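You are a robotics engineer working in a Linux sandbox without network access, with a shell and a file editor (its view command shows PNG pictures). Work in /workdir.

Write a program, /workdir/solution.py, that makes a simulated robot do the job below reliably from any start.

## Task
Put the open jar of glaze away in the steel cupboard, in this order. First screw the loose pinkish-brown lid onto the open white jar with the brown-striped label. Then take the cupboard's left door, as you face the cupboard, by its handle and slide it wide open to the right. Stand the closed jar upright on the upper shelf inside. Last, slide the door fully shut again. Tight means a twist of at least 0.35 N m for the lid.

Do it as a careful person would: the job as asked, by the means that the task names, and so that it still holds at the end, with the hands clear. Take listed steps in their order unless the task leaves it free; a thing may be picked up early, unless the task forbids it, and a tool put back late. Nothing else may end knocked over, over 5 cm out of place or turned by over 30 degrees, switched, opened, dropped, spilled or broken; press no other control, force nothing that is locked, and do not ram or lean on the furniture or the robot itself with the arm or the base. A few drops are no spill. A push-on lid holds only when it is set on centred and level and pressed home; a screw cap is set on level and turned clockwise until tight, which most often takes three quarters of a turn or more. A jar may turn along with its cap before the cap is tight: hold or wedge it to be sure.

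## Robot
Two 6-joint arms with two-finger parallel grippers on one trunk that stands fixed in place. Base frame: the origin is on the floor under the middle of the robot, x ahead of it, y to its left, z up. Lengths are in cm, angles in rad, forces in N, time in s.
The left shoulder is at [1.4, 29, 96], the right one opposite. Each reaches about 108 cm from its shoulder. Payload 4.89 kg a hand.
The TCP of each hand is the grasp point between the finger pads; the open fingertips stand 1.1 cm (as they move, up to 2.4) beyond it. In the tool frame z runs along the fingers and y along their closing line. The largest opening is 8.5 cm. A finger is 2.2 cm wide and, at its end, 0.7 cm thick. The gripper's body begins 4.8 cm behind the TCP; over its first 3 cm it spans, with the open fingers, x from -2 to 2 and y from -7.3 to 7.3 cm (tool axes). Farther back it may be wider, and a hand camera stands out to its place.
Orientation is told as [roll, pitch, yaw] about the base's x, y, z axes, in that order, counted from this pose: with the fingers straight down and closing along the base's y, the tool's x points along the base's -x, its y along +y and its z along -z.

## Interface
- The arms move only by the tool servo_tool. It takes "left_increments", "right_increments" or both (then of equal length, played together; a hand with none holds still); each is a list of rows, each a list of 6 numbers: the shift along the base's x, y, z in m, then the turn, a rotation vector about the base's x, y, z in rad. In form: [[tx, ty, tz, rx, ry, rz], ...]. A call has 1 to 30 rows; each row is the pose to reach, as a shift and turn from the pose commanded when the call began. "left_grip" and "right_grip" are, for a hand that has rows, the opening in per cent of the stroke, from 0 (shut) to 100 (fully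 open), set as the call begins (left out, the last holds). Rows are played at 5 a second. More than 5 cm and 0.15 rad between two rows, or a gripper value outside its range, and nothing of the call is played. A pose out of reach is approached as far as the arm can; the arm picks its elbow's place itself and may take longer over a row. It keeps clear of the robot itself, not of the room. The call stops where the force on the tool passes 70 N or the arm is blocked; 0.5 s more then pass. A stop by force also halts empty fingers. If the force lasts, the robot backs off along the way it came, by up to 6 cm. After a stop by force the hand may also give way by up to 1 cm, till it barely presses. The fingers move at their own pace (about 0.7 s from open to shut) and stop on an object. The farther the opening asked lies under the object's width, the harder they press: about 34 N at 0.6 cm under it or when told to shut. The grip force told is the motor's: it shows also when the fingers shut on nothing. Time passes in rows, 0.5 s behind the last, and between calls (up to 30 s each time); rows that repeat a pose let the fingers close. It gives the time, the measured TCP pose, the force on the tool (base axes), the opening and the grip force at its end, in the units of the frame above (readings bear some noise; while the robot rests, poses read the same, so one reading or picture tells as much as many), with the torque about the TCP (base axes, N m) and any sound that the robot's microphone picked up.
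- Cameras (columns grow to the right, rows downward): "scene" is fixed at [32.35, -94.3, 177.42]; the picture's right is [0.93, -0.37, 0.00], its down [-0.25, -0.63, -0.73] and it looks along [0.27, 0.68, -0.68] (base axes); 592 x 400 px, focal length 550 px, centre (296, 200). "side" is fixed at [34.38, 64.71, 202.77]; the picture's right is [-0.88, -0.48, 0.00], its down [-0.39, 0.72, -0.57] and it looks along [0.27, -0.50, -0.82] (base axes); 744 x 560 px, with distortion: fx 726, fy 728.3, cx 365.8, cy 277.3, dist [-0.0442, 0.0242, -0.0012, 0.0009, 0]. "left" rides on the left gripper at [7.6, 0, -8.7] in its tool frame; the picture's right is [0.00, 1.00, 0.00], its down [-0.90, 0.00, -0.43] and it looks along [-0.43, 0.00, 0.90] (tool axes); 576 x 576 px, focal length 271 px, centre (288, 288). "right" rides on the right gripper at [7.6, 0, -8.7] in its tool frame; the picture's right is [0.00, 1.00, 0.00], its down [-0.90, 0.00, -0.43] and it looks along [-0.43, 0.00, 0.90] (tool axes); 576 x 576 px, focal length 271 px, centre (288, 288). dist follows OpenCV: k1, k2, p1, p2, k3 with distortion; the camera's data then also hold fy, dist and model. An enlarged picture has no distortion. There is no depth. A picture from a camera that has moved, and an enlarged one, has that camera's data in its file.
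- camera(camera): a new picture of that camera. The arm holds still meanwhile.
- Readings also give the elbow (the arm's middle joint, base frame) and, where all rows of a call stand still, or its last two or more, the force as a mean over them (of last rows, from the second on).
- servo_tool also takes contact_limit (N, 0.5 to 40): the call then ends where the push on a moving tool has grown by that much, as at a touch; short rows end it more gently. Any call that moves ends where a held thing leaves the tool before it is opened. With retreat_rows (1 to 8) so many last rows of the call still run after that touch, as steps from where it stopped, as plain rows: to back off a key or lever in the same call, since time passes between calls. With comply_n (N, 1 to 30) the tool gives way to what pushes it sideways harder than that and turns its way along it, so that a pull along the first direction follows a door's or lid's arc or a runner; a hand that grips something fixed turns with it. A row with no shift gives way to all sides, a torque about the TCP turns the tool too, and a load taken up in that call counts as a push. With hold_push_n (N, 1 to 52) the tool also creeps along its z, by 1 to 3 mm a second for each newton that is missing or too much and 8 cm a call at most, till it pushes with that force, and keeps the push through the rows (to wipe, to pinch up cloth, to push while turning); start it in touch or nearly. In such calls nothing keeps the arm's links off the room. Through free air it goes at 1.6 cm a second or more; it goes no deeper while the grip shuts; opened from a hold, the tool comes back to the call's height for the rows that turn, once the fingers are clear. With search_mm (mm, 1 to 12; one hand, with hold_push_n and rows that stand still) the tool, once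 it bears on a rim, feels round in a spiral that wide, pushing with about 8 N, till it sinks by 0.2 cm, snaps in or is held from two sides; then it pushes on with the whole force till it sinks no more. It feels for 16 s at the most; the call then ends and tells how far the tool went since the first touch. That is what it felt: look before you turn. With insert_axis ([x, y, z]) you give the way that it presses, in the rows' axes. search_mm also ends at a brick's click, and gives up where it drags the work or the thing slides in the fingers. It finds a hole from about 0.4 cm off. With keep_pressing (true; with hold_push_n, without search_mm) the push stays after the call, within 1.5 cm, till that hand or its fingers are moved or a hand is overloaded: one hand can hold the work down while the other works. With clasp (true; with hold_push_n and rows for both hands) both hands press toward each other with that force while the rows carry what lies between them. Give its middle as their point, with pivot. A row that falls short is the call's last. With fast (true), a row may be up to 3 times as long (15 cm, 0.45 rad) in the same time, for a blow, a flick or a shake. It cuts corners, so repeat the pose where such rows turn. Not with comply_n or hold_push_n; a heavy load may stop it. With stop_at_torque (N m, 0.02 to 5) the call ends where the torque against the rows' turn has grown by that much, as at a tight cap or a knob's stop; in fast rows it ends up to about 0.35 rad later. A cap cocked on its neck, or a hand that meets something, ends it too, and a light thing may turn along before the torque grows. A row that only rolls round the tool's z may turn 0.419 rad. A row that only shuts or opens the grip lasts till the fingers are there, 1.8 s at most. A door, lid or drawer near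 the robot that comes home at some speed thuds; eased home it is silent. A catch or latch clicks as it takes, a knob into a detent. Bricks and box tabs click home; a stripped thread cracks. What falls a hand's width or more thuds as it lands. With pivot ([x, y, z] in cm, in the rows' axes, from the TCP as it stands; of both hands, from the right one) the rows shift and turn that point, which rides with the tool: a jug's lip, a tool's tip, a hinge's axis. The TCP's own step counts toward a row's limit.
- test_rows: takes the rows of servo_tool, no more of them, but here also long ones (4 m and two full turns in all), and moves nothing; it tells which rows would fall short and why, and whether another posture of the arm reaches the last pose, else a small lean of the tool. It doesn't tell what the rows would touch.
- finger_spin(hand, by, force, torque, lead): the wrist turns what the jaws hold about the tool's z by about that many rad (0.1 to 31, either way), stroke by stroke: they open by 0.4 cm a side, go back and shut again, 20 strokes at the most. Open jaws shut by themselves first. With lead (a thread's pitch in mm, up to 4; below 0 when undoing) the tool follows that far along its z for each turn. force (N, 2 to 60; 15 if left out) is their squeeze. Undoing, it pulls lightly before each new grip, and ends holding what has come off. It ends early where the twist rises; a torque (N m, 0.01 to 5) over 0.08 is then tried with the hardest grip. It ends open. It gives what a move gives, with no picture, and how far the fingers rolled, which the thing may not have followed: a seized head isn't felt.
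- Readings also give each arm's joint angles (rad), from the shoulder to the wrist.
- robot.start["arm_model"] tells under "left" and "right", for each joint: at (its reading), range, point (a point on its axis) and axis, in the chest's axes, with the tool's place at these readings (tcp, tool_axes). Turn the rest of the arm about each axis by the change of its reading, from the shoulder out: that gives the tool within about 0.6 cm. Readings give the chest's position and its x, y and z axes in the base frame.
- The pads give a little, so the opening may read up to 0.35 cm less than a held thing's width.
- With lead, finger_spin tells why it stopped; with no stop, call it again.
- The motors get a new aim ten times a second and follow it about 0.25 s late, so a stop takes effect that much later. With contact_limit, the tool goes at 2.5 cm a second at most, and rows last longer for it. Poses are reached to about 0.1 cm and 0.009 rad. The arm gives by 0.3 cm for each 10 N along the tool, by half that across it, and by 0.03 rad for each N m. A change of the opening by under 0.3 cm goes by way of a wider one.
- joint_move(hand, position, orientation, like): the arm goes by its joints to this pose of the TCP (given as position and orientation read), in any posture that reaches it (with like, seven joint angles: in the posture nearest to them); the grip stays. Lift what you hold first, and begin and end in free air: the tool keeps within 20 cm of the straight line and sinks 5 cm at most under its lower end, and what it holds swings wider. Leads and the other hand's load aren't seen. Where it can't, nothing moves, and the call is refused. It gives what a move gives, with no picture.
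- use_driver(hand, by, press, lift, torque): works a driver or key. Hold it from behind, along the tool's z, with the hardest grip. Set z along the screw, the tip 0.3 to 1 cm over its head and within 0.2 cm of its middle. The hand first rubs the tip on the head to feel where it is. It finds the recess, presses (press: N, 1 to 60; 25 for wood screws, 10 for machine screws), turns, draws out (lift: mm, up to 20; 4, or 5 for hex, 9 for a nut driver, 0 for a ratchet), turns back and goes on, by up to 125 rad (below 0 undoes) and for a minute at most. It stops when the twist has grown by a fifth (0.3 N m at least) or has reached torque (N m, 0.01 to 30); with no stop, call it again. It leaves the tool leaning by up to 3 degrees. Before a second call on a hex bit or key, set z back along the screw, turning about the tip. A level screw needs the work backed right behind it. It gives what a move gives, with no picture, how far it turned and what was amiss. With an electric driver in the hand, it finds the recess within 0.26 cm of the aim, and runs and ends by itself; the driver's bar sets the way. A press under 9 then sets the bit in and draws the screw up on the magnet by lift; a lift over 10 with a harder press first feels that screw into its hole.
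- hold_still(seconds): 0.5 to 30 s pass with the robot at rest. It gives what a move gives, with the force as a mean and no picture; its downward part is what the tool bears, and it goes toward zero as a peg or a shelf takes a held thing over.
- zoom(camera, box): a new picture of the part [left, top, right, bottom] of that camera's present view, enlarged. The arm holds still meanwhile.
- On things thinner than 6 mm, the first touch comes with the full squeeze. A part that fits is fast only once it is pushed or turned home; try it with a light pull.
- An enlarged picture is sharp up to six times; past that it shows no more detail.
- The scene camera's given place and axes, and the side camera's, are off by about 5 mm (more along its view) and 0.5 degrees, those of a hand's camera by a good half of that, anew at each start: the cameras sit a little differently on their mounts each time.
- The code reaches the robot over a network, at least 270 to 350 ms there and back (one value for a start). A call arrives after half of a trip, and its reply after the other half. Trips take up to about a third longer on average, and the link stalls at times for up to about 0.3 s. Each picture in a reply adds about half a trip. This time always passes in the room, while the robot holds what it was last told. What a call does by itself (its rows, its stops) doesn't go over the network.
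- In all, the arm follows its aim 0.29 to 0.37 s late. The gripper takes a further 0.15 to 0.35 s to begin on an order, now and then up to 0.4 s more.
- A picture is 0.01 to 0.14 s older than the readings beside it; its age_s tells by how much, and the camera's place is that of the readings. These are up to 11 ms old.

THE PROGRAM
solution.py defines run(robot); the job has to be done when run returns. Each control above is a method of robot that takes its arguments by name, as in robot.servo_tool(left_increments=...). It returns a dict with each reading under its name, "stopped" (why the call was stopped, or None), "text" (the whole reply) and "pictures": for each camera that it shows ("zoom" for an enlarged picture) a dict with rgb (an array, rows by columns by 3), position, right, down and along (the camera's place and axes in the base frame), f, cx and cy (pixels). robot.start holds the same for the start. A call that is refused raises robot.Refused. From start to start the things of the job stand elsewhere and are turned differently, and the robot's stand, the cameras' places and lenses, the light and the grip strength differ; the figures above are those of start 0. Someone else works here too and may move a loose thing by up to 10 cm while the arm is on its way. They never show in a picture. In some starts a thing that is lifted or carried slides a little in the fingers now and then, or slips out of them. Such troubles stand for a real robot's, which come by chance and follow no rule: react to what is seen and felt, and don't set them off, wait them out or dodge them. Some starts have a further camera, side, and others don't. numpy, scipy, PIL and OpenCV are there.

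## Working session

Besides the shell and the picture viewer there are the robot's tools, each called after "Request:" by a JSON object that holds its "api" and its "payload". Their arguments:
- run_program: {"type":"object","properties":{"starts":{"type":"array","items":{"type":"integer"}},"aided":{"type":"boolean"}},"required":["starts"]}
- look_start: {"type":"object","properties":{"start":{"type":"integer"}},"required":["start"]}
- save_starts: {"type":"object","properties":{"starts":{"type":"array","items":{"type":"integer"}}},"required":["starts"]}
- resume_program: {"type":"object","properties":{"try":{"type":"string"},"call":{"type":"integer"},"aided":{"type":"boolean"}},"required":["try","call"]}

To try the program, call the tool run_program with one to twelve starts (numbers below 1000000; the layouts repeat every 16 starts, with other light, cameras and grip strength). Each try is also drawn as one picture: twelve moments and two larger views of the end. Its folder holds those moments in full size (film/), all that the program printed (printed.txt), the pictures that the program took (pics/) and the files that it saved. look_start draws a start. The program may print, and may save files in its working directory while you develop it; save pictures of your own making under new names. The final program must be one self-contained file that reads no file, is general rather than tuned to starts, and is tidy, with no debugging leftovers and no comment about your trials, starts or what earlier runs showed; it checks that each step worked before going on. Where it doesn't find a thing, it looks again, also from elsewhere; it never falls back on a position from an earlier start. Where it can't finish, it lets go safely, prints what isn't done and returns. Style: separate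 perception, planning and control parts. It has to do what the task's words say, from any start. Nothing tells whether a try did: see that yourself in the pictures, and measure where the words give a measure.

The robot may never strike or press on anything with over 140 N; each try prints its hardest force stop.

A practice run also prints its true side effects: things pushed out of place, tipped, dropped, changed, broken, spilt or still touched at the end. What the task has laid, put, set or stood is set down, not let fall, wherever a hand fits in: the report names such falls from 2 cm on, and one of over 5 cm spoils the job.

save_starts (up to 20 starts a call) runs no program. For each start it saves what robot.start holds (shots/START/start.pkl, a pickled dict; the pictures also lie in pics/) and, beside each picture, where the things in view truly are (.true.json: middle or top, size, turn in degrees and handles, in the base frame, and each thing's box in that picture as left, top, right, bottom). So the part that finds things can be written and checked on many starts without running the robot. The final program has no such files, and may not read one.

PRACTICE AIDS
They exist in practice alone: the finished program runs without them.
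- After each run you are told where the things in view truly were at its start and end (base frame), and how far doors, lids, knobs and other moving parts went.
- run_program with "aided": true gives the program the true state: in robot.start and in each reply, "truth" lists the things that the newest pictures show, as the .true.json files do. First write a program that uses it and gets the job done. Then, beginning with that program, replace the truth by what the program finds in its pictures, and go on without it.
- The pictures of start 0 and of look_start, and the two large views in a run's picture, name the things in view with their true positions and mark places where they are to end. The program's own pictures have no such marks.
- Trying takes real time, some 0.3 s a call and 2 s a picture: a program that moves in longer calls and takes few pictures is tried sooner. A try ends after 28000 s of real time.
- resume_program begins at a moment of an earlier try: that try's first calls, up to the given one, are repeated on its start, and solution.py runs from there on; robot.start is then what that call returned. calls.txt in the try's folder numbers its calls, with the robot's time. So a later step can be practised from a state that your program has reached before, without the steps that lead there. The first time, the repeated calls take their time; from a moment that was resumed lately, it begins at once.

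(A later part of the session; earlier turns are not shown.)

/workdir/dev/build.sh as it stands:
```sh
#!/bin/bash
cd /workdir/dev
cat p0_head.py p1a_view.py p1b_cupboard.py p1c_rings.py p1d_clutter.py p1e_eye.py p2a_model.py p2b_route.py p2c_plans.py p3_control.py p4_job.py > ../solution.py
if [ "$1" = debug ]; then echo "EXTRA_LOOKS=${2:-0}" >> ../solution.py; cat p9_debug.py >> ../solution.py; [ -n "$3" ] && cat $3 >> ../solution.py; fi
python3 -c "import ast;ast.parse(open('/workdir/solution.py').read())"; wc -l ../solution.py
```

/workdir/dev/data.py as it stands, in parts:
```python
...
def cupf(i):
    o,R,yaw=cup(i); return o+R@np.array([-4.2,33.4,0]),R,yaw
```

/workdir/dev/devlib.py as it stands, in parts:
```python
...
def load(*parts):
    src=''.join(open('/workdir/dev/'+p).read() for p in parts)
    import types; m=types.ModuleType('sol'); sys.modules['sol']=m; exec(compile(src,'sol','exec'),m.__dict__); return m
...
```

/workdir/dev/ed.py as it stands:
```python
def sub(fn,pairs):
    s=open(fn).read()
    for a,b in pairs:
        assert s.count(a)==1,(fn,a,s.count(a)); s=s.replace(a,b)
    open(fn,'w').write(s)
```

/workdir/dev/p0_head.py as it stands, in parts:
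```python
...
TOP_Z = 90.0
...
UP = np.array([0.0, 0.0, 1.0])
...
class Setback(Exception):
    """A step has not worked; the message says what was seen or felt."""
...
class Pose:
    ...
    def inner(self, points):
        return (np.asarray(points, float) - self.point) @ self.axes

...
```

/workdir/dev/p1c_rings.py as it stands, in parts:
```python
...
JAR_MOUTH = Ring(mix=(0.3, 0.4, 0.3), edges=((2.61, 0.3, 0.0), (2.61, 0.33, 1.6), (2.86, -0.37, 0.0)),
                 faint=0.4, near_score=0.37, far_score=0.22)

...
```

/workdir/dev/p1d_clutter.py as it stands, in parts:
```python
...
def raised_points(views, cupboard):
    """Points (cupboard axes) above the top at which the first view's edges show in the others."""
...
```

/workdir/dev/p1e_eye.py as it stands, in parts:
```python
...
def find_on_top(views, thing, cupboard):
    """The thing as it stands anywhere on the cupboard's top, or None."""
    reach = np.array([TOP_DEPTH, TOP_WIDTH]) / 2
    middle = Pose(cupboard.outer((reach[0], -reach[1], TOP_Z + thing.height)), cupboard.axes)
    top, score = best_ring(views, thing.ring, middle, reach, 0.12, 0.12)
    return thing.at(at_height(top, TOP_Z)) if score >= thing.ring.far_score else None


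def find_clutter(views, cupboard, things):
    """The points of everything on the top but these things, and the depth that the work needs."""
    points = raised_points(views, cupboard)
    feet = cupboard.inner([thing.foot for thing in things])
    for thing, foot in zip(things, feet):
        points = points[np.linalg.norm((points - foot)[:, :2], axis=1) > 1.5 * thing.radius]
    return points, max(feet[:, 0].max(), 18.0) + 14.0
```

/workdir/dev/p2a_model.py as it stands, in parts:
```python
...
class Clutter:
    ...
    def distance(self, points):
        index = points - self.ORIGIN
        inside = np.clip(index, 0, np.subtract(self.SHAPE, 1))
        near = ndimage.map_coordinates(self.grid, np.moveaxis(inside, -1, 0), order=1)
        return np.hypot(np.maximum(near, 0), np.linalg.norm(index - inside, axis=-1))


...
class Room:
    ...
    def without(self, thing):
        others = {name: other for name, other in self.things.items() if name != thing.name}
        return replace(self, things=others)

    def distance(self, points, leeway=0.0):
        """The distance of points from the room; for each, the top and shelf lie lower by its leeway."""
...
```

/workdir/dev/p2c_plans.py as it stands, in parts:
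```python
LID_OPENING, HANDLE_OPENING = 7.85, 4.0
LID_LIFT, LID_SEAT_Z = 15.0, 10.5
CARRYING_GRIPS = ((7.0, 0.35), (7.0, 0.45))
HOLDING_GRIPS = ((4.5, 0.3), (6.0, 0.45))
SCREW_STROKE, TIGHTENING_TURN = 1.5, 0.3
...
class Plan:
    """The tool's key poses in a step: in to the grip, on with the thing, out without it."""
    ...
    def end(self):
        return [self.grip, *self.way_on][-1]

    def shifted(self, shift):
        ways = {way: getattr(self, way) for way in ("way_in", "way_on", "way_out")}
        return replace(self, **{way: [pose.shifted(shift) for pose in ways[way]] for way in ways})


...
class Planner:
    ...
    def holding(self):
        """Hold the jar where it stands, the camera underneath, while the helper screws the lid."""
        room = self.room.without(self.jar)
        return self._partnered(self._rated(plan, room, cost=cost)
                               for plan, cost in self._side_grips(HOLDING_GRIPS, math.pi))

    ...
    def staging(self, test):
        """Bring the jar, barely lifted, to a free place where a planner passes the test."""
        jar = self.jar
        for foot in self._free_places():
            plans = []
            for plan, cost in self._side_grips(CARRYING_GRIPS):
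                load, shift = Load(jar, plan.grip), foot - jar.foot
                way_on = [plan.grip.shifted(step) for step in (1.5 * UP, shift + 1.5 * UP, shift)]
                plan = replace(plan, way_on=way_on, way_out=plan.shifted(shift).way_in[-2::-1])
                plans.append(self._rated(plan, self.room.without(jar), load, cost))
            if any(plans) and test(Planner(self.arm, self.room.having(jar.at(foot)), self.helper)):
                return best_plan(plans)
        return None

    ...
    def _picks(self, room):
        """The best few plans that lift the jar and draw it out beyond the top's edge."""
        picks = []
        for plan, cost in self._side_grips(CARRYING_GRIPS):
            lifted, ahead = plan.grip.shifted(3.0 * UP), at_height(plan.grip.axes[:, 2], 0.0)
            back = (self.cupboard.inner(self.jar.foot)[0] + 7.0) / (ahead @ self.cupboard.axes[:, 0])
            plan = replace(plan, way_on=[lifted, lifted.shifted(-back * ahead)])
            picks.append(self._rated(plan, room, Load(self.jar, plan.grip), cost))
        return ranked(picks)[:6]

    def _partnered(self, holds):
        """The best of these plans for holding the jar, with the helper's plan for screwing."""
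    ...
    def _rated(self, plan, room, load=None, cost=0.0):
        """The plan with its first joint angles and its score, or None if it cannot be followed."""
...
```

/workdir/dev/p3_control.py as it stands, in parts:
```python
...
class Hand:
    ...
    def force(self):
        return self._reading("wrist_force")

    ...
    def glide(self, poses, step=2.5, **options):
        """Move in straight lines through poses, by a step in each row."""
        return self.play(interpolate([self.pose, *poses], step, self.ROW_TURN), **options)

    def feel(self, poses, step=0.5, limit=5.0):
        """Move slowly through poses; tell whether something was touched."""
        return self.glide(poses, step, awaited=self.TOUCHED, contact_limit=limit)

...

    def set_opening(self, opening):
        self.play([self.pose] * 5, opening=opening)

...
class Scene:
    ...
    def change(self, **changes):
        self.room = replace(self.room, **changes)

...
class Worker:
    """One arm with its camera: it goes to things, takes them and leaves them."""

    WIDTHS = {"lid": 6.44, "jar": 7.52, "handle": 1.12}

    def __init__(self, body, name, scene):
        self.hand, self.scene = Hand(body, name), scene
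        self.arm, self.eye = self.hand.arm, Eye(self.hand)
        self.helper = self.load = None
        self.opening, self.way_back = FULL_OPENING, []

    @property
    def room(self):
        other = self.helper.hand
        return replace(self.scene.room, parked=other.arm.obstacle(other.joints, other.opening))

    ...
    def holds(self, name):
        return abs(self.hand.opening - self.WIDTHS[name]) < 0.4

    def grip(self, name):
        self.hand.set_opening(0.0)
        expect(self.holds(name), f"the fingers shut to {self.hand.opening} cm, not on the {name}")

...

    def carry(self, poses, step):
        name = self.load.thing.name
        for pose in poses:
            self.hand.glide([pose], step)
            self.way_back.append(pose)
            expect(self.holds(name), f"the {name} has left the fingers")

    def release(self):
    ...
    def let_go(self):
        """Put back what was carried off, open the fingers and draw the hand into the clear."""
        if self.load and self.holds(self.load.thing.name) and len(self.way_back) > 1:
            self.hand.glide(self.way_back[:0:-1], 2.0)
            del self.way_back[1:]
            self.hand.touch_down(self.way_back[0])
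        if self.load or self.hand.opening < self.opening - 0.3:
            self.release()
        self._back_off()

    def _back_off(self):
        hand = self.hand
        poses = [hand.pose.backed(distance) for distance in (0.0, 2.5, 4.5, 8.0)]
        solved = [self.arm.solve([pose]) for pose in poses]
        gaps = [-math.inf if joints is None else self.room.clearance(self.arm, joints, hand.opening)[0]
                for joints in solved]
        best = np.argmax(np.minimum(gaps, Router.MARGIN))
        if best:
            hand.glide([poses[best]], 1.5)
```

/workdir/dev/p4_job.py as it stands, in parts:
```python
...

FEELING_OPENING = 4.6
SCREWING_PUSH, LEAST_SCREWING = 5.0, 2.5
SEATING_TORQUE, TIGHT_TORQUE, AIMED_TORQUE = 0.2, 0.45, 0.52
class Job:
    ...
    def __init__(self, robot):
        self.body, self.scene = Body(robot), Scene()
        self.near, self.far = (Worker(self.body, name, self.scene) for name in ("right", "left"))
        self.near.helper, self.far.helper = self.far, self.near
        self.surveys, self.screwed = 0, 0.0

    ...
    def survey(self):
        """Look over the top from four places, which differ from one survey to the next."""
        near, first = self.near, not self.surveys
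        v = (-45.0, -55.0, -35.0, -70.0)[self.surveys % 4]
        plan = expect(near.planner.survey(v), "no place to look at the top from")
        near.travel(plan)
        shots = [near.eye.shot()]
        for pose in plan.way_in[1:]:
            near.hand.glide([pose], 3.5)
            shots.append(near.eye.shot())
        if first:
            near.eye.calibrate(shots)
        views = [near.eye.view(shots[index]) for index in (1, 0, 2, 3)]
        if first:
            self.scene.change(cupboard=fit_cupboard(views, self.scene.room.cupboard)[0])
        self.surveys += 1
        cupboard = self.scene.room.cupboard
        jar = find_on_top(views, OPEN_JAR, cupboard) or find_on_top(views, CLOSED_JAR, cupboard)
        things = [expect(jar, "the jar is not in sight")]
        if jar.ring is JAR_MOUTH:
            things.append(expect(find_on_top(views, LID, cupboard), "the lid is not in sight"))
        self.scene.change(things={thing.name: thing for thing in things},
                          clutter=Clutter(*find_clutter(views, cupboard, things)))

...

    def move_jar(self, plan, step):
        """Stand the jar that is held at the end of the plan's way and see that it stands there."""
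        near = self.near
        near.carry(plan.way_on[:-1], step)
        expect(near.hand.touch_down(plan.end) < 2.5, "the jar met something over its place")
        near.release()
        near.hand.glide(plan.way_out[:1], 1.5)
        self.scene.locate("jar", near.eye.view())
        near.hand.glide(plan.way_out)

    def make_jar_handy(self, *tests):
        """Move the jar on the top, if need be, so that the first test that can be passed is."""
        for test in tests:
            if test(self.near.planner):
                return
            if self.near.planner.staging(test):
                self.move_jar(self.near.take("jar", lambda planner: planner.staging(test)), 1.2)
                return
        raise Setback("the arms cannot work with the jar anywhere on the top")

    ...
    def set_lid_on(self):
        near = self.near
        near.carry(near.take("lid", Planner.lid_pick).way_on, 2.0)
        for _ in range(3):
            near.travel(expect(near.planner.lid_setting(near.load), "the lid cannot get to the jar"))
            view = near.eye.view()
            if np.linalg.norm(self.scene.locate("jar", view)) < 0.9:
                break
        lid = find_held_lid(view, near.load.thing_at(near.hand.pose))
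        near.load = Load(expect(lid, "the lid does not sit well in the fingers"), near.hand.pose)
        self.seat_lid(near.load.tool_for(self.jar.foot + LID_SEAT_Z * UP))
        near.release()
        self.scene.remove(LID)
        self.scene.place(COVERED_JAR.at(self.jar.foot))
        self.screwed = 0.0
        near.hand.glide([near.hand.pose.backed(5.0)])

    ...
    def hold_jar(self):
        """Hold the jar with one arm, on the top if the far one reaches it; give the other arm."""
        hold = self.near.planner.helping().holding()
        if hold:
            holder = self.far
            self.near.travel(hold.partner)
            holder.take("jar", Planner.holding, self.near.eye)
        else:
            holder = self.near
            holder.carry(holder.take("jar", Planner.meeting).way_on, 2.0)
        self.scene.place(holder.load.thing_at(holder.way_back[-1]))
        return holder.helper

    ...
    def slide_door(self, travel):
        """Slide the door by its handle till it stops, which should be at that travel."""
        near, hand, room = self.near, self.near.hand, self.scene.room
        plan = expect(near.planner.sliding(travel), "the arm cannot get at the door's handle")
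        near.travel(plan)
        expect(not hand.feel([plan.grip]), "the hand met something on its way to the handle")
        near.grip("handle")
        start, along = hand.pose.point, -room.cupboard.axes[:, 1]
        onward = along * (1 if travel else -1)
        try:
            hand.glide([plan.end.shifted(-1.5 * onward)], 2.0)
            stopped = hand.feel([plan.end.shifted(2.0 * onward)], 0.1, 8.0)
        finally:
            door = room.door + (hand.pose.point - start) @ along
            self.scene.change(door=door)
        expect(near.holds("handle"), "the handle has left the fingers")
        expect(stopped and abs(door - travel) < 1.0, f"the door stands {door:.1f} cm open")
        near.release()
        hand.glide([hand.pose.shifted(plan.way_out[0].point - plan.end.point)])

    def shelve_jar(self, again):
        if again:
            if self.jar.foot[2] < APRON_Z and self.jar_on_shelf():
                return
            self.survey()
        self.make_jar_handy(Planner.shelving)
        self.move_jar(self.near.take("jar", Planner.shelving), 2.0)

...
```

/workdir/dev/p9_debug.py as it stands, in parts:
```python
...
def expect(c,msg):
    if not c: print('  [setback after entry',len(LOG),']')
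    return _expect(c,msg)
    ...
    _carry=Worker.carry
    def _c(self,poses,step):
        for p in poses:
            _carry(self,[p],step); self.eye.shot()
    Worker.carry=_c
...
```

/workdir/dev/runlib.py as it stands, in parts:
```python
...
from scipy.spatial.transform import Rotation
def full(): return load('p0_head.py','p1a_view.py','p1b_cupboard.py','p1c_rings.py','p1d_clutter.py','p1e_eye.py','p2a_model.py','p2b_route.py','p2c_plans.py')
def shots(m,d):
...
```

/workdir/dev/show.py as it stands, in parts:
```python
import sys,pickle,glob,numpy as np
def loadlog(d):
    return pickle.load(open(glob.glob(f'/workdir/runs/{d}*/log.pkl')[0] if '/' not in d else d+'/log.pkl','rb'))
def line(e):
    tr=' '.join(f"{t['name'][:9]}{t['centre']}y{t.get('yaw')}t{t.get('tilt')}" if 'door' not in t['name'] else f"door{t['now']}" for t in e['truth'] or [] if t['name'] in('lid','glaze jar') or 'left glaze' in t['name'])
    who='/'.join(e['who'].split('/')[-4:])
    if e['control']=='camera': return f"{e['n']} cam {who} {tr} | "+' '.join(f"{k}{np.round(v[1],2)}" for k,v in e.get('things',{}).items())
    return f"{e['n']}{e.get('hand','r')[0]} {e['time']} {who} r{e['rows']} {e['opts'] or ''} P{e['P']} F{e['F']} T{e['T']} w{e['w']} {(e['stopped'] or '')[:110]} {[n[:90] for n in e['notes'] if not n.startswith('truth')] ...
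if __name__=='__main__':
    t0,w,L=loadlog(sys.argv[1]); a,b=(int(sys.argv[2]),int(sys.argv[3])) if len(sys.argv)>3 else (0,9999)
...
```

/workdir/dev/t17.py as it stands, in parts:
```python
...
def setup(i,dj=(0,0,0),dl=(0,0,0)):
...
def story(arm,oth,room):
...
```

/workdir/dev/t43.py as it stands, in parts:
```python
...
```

```bash
cd /workdir/dev; python3 - <<'EOF'
from ed import sub
sub('p1c_rings.py',[('near_score=0.37, far_score=0.22','near_score=0.29, far_score=0.22')])
sub('p1e_eye.py',[('''def find_clutter(views, cupboard, things):
    """The points of everything on the top but these things, and the depth that the work needs."""
    points = raised_points(views, cupboard)
''','''def find_clutter(points, cupboard, things):
    """The raised points that are not of these things, and the depth that the work needs."""
''')])
sub('p2c_plans.py',[
('LID_LIFT, LID_SEAT_Z = 15.0, 10.5\n','LID_LIFT, LID_SEAT_Z = 15.0, 10.5\nJAR_LIFT = 1.5\n'),
('''        room = self.room.without(self.jar)
        return self._partnered(self._rated(plan, room, cost=cost)
                               for plan, cost''','''        room = self.room.without(self.jar)
        return self._partnered(self._rated(Plan(plan.way_in[1:]), room, cost=cost)
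                               for plan, cost'''),
('''                way_on = [plan.grip.shifted(step) for step in (1.5 * UP, shift + 1.5 * UP, shift)]
''','''                lifted = plan.grip.shifted(JAR_LIFT * UP)
                way_on = [lifted, lifted.shifted(shift), plan.grip.shifted(shift)]
'''),
('lifted, ahead = plan.grip.shifted(3.0 * UP), at_height','lifted, ahead = plan.grip.shifted(JAR_LIFT * UP), at_height'),
])
sub('p3_control.py',[
('''    def set_opening(self, opening):
''','''    def push_to_stop(self, direction):
        """Go on in short steps till a stop pushes back; tell whether one does."""
        for _ in range(12):
            self.glide([self.pose.shifted(0.2 * direction)])
            if self.force @ direction < -8.0:
                return True
        return False

    def set_opening(self, opening):
'''),
('''    WIDTHS = {"lid": 6.44, "jar": 7.52, "handle": 1.12}
''','''    WIDTHS = {"lid": 6.44, "jar": 7.52, "handle": 1.12}
    LEAST_JAR_WEIGHT = 2.0
'''),
('''    def carry(self, poses, step):
        name = self.load.thing.name
        for pose in poses:
            self.hand.glide([pose], step)
            self.way_back.append(pose)
            expect(self.holds(name), f"the {name} has left the fingers")
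''','''    def carry(self, poses):
        """Take the load through poses; the level stretches are those low over a support."""
        name = self.load.thing.name
        for pose in poses:
            if abs(pose.point[2] - self.way_back[-1].point[2]) < 0.1:
                self._skim(pose)
            else:
                self.hand.glide([pose], 2.0)
            self.way_back.append(pose)
            expect(self.holds(name), f"the {name} has left the fingers")
'''),
('''            self.hand.glide(self.way_back[:0:-1], 2.0)
''','''            way = [self.hand.pose, *self.way_back[:0:-1]]
            self.hand.glide([pose.shifted(JAR_LIFT * UP) if pose.point[2] > TOP_Z else pose
                             for pose in way], 2.0)
'''),
('''    def _back_off(self):
''','''    def _skim(self, pose):
        """Move the jar slowly, so that the hand stops at once if it sinks or touches."""
        for _ in range(3):
            expect(self.holds("jar") and -self.hand.force[2] > self.LEAST_JAR_WEIGHT,
                   "the jar has slipped in the fingers")
            if not self.hand.feel([pose], limit=3.0):
                return
        raise Setback("the jar keeps touching something")

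    def _back_off(self):
'''),
])
sub('p4_job.py',[
('FEELING_OPENING = 4.6\n','SURVEY_PLACES, SURVEY_REACH = (-45.0, -55.0, -35.0, -70.0), 25.0\nFEELING_OPENING = 4.6\n'),
('self.surveys, self.screwed = 0, 0.0','self.surveys, self.raised, self.screwed = 0, np.empty((0, 3)), 0.0'),
('''        """Look over the top from four places, which differ from one survey to the next."""''',
 '''        """Look over the top, each time from elsewhere; what lies far aside is kept as last seen."""'''),
('v = (-45.0, -55.0, -35.0, -70.0)[self.surveys % 4]','v = SURVEY_PLACES[self.surveys % len(SURVEY_PLACES)]'),
('''        cupboard = self.scene.room.cupboard
        jar = find_on_top(''','''        cupboard, aside = self.scene.room.cupboard, np.abs(self.raised[:, 1] - v) > SURVEY_REACH
        self.raised = np.concatenate([self.raised[aside], raised_points(views, cupboard)])
        jar = find_on_top('''),
('find_clutter(views, cupboard, things)','find_clutter(self.raised, cupboard, things)'),
('def move_jar(self, plan, step):','def move_jar(self, plan):'),
('near.carry(plan.way_on[:-1], step)','near.carry(plan.way_on[:-1])'),
('planner.staging(test)), 1.2)','planner.staging(test)))'),
('Planner.lid_pick).way_on, 2.0)','Planner.lid_pick).way_on)'),
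('Planner.meeting).way_on, 2.0)','Planner.meeting).way_on)'),
('Planner.shelving), 2.0)','Planner.shelving))'),
('''            hand.glide([plan.end.shifted(-1.5 * onward)], 2.0)
            stopped = hand.feel([plan.end.shifted(2.0 * onward)], 0.1, 8.0)
''','''            hand.glide([plan.end.shifted(-onward)], 2.0)
            stopped = hand.push_to_stop(onward)
'''),
('''f"the door stands {door:.1f} cm open")
''','''f"the door stands {door:.1f} cm open")
        self.scene.change(door=travel)
'''),
])
sub('p9_debug.py',[('''    def _c(self,poses,step):
        for p in poses:
            _carry(self,[p],step)''','''    def _c(self,poses):
        for p in poses:
            _carry(self,[p])''')])
EOF
python3 t43.py
python3 - <<'EOF'
import sys; sys.path.insert(0,'/workdir/dev')
from show import *
W=[]
for d in glob.glob('/workdir/runs/023_*'):
    t0,w,L=loadlog(d); f=[e['F'][2] for e in L if e['who'].endswith('carry/servo') and e.get('load') and e['load'][0]=='jar' and e['w']>7.3]; W+=f; print(d[-8:],np.round(np.mean(f),1),end='; ')
print(np.mean(W),np.std(W),max(W),len(W))
EOF
```

```text
0 [  8. -45.] 5.1 5.1 gap 5.3 (np.int64(4), np.int64(38), np.int64(44)) 5
1 [  5. -51.] 5.1 5.1 gap 5.1 (np.int64(4), np.int64(38), np.int64(44)) 5
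3 [  6. -51.] 3.3 3.3 gap 5.1 (np.int64(4), np.int64(38), np.int64(44)) 5
4 [  6. -43.] 5.9 5.9 gap 4.9 (np.int64(4), np.int64(38), np.int64(44)) 5
5 [  4. -46.] 5.9 5.9 gap 4.9 (np.int64(4), np.int64(38), np.int64(44)) 5
6 [  8. -33.] 4.9 4.9 gap 5.3 (np.int64(4), np.int64(38), np.int64(44)) 5
7 [  8. -48.] 4.8 4.8 gap 4.9 (np.int64(4), np.int64(38), np.int64(44)) 5
8 [ 11. -43.] 2.1 2.1 gap 2.6 (np.int64(4), np.int64(38), np.int64(44)) 5
9 [ 15. -38.] 1.2 1.2 gap 2.6 (np.int64(0), np.int64(30), np.int64(7)) 5
10 [  8. -40.] 5.1 5.1 gap 5.3 (np.int64(4), np.int64(38), np.int64(44)) 5
11 [  5. -59.] 5.9 5.9 gap 4.9 (np.int64(4), np.int64(38), np.int64(44)) 5
12 [  8. -33.] 5.1 5.1 gap 5.3 (np.int64(4), np.int64(38), np.int64(44)) 5
13 [  3. -55.] 5.9 5.9 gap 4.9 (np.int64(4), np.int64(38), np.int64(44)) 5
14 [  8. -39.] 5.1 5.1 gap 5.3 (np.int64(4), np.int64(38), np.int64(44)) 5
15 [  5. -33.] 5.7 5.7 gap 4.9 (np.int64(4), np.int64(38), np.int64(44)) 5
_start14 -3.9; 3_start0 -3.6; 3_start9 -4.0; 3_start7 -4.4; 3_start1 -3.8; 3_start8 -4.3; _start11 -3.9; 3_start3 -3.9; 3_start6 -3.5; _start18 -3.4; _start13 -4.5; 3_start4 -3.8; -3.834567901234568 0.5013957048049273 -2.9 81
```

```bash
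cd /workdir/dev; sed -i 's/LEAST_JAR_WEIGHT = 2.0/LEAST_JAR_WEIGHT = 1.8/' p3_control.py; ./build.sh debug 1; cat > cuperr.py <<'EOF'
from show import *
from logs import cupf
import os,math
for d in sorted(sum([glob.glob(f'/workdir/runs/{p}*') for p in sys.argv[1:]],[])):
    if not os.path.exists(d+'/log.pkl'): continue
    t0,w,L=loadlog(d); i=int(d.split('start')[-1])%16; o,R,yaw=cupf(i); C=[e['cup'] for e in L if 'cup' in e]
    out=[]
    for P,A in (C[0],C[-1]):
        out.append([((P+A@h-o)@R-h)[:2].round(2).tolist() for h in (np.array([-.6,-9,63]),np.array([-.6,-53,63]))])
    print(d.split('/')[-1],*out)
EOF
python3 cuperr.py 022_ 023_; cat logs.py | head -40; cat > t44.py <<'EOF'
from t17 import *
rng=np.random.default_rng(int(sys.argv[1])); N=int(sys.argv[2])
for k in range(N):
    i=k%16
    while True:
        a=rng.uniform(0,6.283); r=rng.uniform(3,10); d=np.array([r*np.cos(a),r*np.sin(a),0]); which=rng.random()<0.65
        arm,oth,room=setup(i,*( (d,(0,0,0)) if which else ((0,0,0),d))); cb=room.cupboard
        J,Ld=(cb.inner(room.things[n].foot) for n in('jar','lid'))
        if J[0]<3 or np.linalg.norm((J-Ld)[:2])<8: continue
        if room.clutter.distance(J+(0,0,4))<4.5 or room.clutter.distance(Ld+(0,0,2))<4: continue
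        break
    t=time.time(); s=story(arm,oth,room)
    print(i,J[:2].round(),Ld[:2].round(),s,f'{time.time()-t:.0f}s',flush=True)
EOF
nohup python3 t44.py 1 160 > /tmp/t44.txt 2>&1 &
```

```text
1629 ../solution.py
022_start10 [[-0.17, -0.13], [-0.28, -0.13]] [[0.01, 0.37], [-0.22, 0.37]]
022_start12 [[0.3, -0.21], [0.24, -0.21]] [[0.3, -0.17], [0.5, -0.17]]
022_start2 [[0.95, -0.17], [0.56, -0.16]] [[0.22, 0.32], [0.28, 0.32]]
023_start0 [[0.06, 0.11], [0.07, 0.11]] [[0.06, -0.04], [0.07, -0.04]]
023_start1 [[-0.09, 0.44], [0.03, 0.44]] [[-0.15, -0.51], [0.15, -0.51]]
023_start11 [[-0.46, 0.11], [-0.3, 0.11]] [[-0.56, -0.25], [-0.19, -0.24]]
023_start13 [[-0.22, 0.07], [-0.13, 0.07]] [[0.13, 0.07], [0.18, 0.07]]
023_start14 [[-0.04, -0.16], [0.02, -0.16]] [[0.07, 0.14], [-0.05, 0.14]]
023_start18 [[-0.34, 0.45], [-0.4, 0.45]] [[-0.28, -0.22], [-0.12, -0.22]]
023_start3 [[-0.39, -0.17], [-0.56, -0.17]] [[-0.06, 0.18], [-0.13, 0.18]]
023_start4 [[-0.09, -0.11], [-0.14, -0.11]] [[-0.25, -0.16], [-0.12, -0.16]]
023_start6 [[0.0, -0.05], [0.1, -0.05]] [[-0.07, -0.35], [-0.08, -0.35]]
023_start7 [[-0.07, 0.46], [0.03, 0.46]] [[0.08, -0.34], [0.18, -0.34]]
023_start8 [[-0.55, 0.25], [-0.53, 0.25]] [[-0.19, -0.0], [-0.13, -0.0]]
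023_start9 [[-0.0, -0.28], [0.05, -0.28]] [[0.45, -0.73], [0.28, -0.73]]
from devlib import *
import numpy as np,pickle,cv2,math
def logs():
    for f in sorted(glob.glob('/workdir/runs/010_*/log.pkl')):
        s,w,log=pickle.load(open(f,'rb')); yield int(f.split('start')[1].split('/')[0]),s,w,log
def mount(m,s,w):
    from scipy.spatial.transform import Rotation
    T=m.Pose(np.array(s[w+'_position']),Rotation.from_euler('xyz',s[w+'_orientation']).as_matrix()@m.FINGERS_DOWN)
    F=m.View(s['pictures'][w]).frame
    return m.Pose(F.inner(T.point),F.axes.T@T.axes)
def tool_of(m,view,mt): return m.Pose(view.frame.outer(mt.point),view.frame.axes@mt.axes)
NOM=np.array([0,3.178,11.081])
def views(m,s,w,log):
    mt=m.Pose(NOM,mount(m,s,w).axes); offs=[]
    for tag,p,P,A,op,tr in log[:4]:
        v=m.View(p); offs.append(m.camera_offset(v,tool_of(m,v,mt)))
    off=np.median(offs,0); out=[]
    for tag,p,P,A,op,tr in log:
        T=tool_of(m,m.View(p),mt); v=m.View(p,p['position']+T.axes@off); v.tag=tag; v.tool=T; v.truth=tr; out.append(v)
    return out
def cached(m,extra=0):
    import os
    fn='/tmp/offs.pkl'; C=pickle.load(open(fn,'rb')) if os.path.exists(fn) else {}
    for i,s,w,log in logs():
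        mt=m.Pose(NOM,mount(m,s,w).axes)
        if i not in C:
            C[i]=np.median([m.camera_offset(m.View(l[1]),tool_of(m,m.View(l[1]),mt)) for l in log[:4]],0); pickle.dump(C,open(fn,'wb'))
        out=[]
        for tag,p,P,A,op,tr in log:
            T=tool_of(m,m.View(p),mt); v=m.View(p,p['position']+T.axes@(C[i]+extra)+P-T.point); T=m.Pose(P,T.axes); v.opening=op; v.tag=tag; v.tool=T; v.truth=tr; out.append(v)
        o,R,yaw=cupf(i); cb=m.Pose(o,R); jar=np.array(truth(i%16)['glaze jar']['centre']); lid=cb.outer([17,-57,90])
        for v in out:
            for t in v.truth:
                if t['name']=='lid' and t['centre'][2]<92: lid=np.array(t['centre'])
        yield i,s,out,cb,m.at_height(jar,90),m.at_height(lid,90)
```

Request:
{"api": "run_program", "payload": {"starts": [7,9,13,14,2,6,8,5,15,3], "aided": true}}

```text
start 7: the program ran to its end; ended at 349 s after 186 calls; force stops 0; side effects: none; picture: runs/024_start7/film.png
truly, at the start (base frame, cm): glaze jar middle [82.9, -25.8, 95.6], turned -99.0 degrees; left glaze cupboard sliding door middle [59.2, -8.4, 52.8], slid to 0.0 (shut 0.0, open 44.0); lid middle [72.0, -32.0, 90.7], turned -180.0 degrees
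truly, at the end (base frame, cm): glaze jar middle [72.9, -0.2, 60.1], turned -76.0 degrees; left glaze cupboard sliding door middle [59.2, -8.4, 52.8], slid to 0.0 (shut 0.0, open 44.0)
truly, parts that move: left glaze cupboard sliding door slides from 0 (shut) to 440 (open) mm: 0 at the start, 0 to 440 on the way, 0 at the end; right glaze cupboard sliding door slides from 0 (shut) to 440 (open) mm: 0 at the start, 0 to 0 on the way, 0 at the end
The jar is closed and put away, and the door is shut.

start 9: the program ran to its end; ended at 500 s after 295 calls; force stops 0; side effects: none; picture: runs/024_start9/film.png
truly, at the start (base frame, cm): glaze jar middle [85.0, -13.3, 95.6], turned -164.0 degrees; left glaze cupboard sliding door middle [74.2, -8.4, 52.8], slid to 0.0 (shut 0.0, open 44.0)
truly, at the end (base frame, cm): glaze jar middle [87.8, -1.0, 60.1], turned -157.0 degrees; left glaze cupboard sliding door middle [74.2, -8.4, 52.8], slid to -0.0 (shut 0.0, open 44.0)
truly, parts that move: left glaze cupboard sliding door slides from 0 (shut) to 440 (open) mm: 0 at the start, 0 to 440 on the way, -0 at the end; right glaze cupboard sliding door slides from 0 (shut) to 440 (open) mm: 0 at the start, 0 to 0 on the way, 0 at the end
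  [setback after entry 34 ]
Could not screw the lid on tight: the left arm has no clear way.
Could not screw the lid on tight: the arms cannot work with the jar anywhere on the top.
  [setback after entry 118 ]
Could not slide the door open: the door stands 42.9 cm open.
  [setback after entry 176 ]
Could not slide the door shut: the door stands 0.2 cm open.
The jar is closed and put away, and the door is shut.

start 13: the program ran to its end; ended at 350 s after 183 calls; force stops 0; side effects: none; picture: runs/024_start13/film.png
truly, at the start (base frame, cm): glaze jar middle [78.0, -24.6, 95.6], turned 167.0 degrees; left glaze cupboard sliding door middle [79.2, -3.4, 52.8], slid to 0.0 (shut 0.0, open 44.0)
truly, at the end (base frame, cm): glaze jar middle [92.9, 0.0, 60.1], turned -178.0 degrees; left glaze cupboard sliding door middle [79.2, -3.4, 52.8], slid to 0.0 (shut 0.0, open 44.0)
truly, parts that move: left glaze cupboard sliding door slides from 0 (shut) to 440 (open) mm: 0 at the start, 0 to 440 on the way, 0 at the end; right glaze cupboard sliding door slides from 0 (shut) to 440 (open) mm: 0 at the start, 0 to 0 on the way, 0 at the end
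The jar is closed and put away, and the door is shut.

start 14: the program ran to its end; ended at 486 s after 248 calls; force stops 0; side effects: none; picture: runs/024_start14/film.png
truly, at the start (base frame, cm): glaze jar middle [85.8, -19.3, 95.6], turned -96.0 degrees; left glaze cupboard sliding door middle [64.2, -13.4, 52.8], slid to 0.0 (shut 0.0, open 44.0); lid middle [77.0, -37.0, 90.7], turned -180.0 degrees; rinsing bowl middle [76.0, 2.0, 93.6], turned -180.0 degrees
truly, at the end (base frame, cm): glaze jar middle [77.7, -5.0, 60.1], turned -88.0 degrees; left glaze cupboard sliding door middle [64.2, -13.4, 52.8], slid to -0.0 (shut 0.0, open 44.0)
truly, parts that move: left glaze cupboard sliding door slides from 0 (shut) to 440 (open) mm: 0 at the start, 0 to 440 on the way, -0 at the end; right glaze cupboard sliding door slides from 0 (shut) to 440 (open) mm: 0 at the start, 0 to 0 on the way, 0 at the end
  [setback after entry 18 ]
Could not screw the lid on tight: the jar has slipped in the fingers.
The jar is closed and put away, and the door is shut.

start 2: the program ran to its end; ended at 519 s after 263 calls; force stops 0; side effects: none; picture: runs/024_start2/film.png
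truly, at the start (base frame, cm): glaze jar middle [63.7, 88.6, 95.6], turned 62.0 degrees; left glaze cupboard sliding door middle [47.8, 78.3, 52.8], slid to 0.0 (shut 0.0, open 44.0); rinsing bowl middle [45.2, 97.6, 93.6], turned -135.0 degrees
truly, at the end (base frame, cm): glaze jar middle [54.7, 90.2, 60.1], turned 86.0 degrees; left glaze cupboard sliding door middle [47.8, 78.3, 52.8], slid to -0.0 (shut 0.0, open 44.0)
truly, parts that move: left glaze cupboard sliding door slides from 0 (shut) to 440 (open) mm: 0 at the start, 0 to 440 on the way, -0 at the end; right glaze cupboard sliding door slides from 0 (shut) to 440 (open) mm: 0 at the start, 0 to 0 on the way, 0 at the end
  [setback after entry 19 ]
Could not screw the lid on tight: the jar has slipped in the fingers.
The jar is closed and put away, and the door is shut.

start 6: the program ran to its end; ended at 372 s after 194 calls; force stops 0; side effects: none; picture: runs/024_start6/film.png
truly, at the start (base frame, cm): glaze jar middle [78.0, -8.1, 95.6], turned -3.0 degrees; left glaze cupboard sliding door middle [74.2, -8.4, 52.8], slid to 0.0 (shut 0.0, open 44.0)
truly, at the end (base frame, cm): glaze jar middle [87.7, -0.3, 60.1], turned 6.0 degrees; left glaze cupboard sliding door middle [74.2, -8.4, 52.8], slid to -0.0 (shut 0.0, open 44.0)
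truly, parts that move: left glaze cupboard sliding door slides from 0 (shut) to 440 (open) mm: 0 at the start, 0 to 440 on the way, -0 at the end; right glaze cupboard sliding door slides from 0 (shut) to 440 (open) mm: 0 at the start, 0 to 0 on the way, 0 at the end
The jar is closed and put away, and the door is shut.

start 8: the program ran to its end; ended at 371 s after 199 calls; force stops 0; side effects: none; picture: runs/024_start8/film.png
truly, at the start (base frame, cm): glaze jar middle [85.6, -17.9, 95.6], turned -3.0 degrees; left glaze cupboard sliding door middle [79.2, -8.4, 52.8], slid to 0.0 (shut 0.0, open 44.0)
truly, at the end (base frame, cm): glaze jar middle [92.2, -4.9, 60.1], turned 5.0 degrees; left glaze cupboard sliding door middle [79.2, -8.4, 52.8], slid to -0.0 (shut 0.0, open 44.0)
truly, parts that move: left glaze cupboard sliding door slides from 0 (shut) to 440 (open) mm: 0 at the start, 0 to 440 on the way, -0 at the end; right glaze cupboard sliding door slides from 0 (shut) to 440 (open) mm: 0 at the start, 0 to 0 on the way, 0 at the end
The jar is closed and put away, and the door is shut.

start 5: the program ran to its end; ended at 339 s after 183 calls; force stops 0; side effects: none; picture: runs/024_start5/film.png
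truly, at the start (base frame, cm): glaze jar middle [74.0, -16.0, 95.6], turned -13.0 degrees; left glaze cupboard sliding door middle [74.2, -3.4, 52.8], slid to 0.0 (shut 0.0, open 44.0)
truly, at the end (base frame, cm): glaze jar middle [87.6, -0.3, 60.1], turned -14.0 degrees; left glaze cupboard sliding door middle [74.2, -3.4, 52.8], slid to -0.0 (shut 0.0, open 44.0)
truly, parts that move: left glaze cupboard sliding door slides from 0 (shut) to 440 (open) mm: 0 at the start, 0 to 440 on the way, -0 at the end; right glaze cupboard sliding door slides from 0 (shut) to 440 (open) mm: 0 at the start, 0 to 0 on the way, 0 at the end
The jar is closed and put away, and the door is shut.

start 15: the program ran to its end; ended at 366 s after 194 calls; force stops 0; side effects: none; picture: runs/024_start15/film.png
truly, at the start (base frame, cm): glaze jar middle [80.4, -12.8, 95.6], turned -87.0 degrees; left glaze cupboard sliding door middle [79.2, -13.4, 52.8], slid to 0.0 (shut 0.0, open 44.0)
truly, at the end (base frame, cm): glaze jar middle [93.0, -10.2, 60.1], turned -88.0 degrees; left glaze cupboard sliding door middle [79.2, -13.4, 52.8], slid to -0.0 (shut 0.0, open 44.0)
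truly, parts that move: left glaze cupboard sliding door slides from 0 (shut) to 440 (open) mm: 0 at the start, 0 to 440 on the way, -0 at the end; right glaze cupboard sliding door slides from 0 (shut) to 440 (open) mm: 0 at the start, 0 to 0 on the way, 0 at the end
The jar is closed and put away, and the door is shut.

start 3: the program ran to its end; ended at 398 s after 205 calls; force stops 0; side effects: none; picture: runs/024_start3/film.png
truly, at the start (base frame, cm): glaze jar middle [99.0, -26.6, 95.6], turned 102.0 degrees; left glaze cupboard sliding door middle [84.2, -13.4, 52.8], slid to 0.0 (shut 0.0, open 44.0)
truly, at the end (base frame, cm): glaze jar middle [97.6, -9.9, 60.1], turned 126.0 degrees; left glaze cupboard sliding door middle [84.2, -13.4, 52.8], slid to 0.0 (shut 0.0, open 44.0)
truly, parts that move: left glaze cupboard sliding door slides from 0 (shut) to 440 (open) mm: 0 at the start, 0 to 440 on the way, 0 at the end; right glaze cupboard sliding door slides from 0 (shut) to 440 (open) mm: 0 at the start, 0 to 0 on the way, 0 at the end
The jar is closed and put away, and the door is shut.
```

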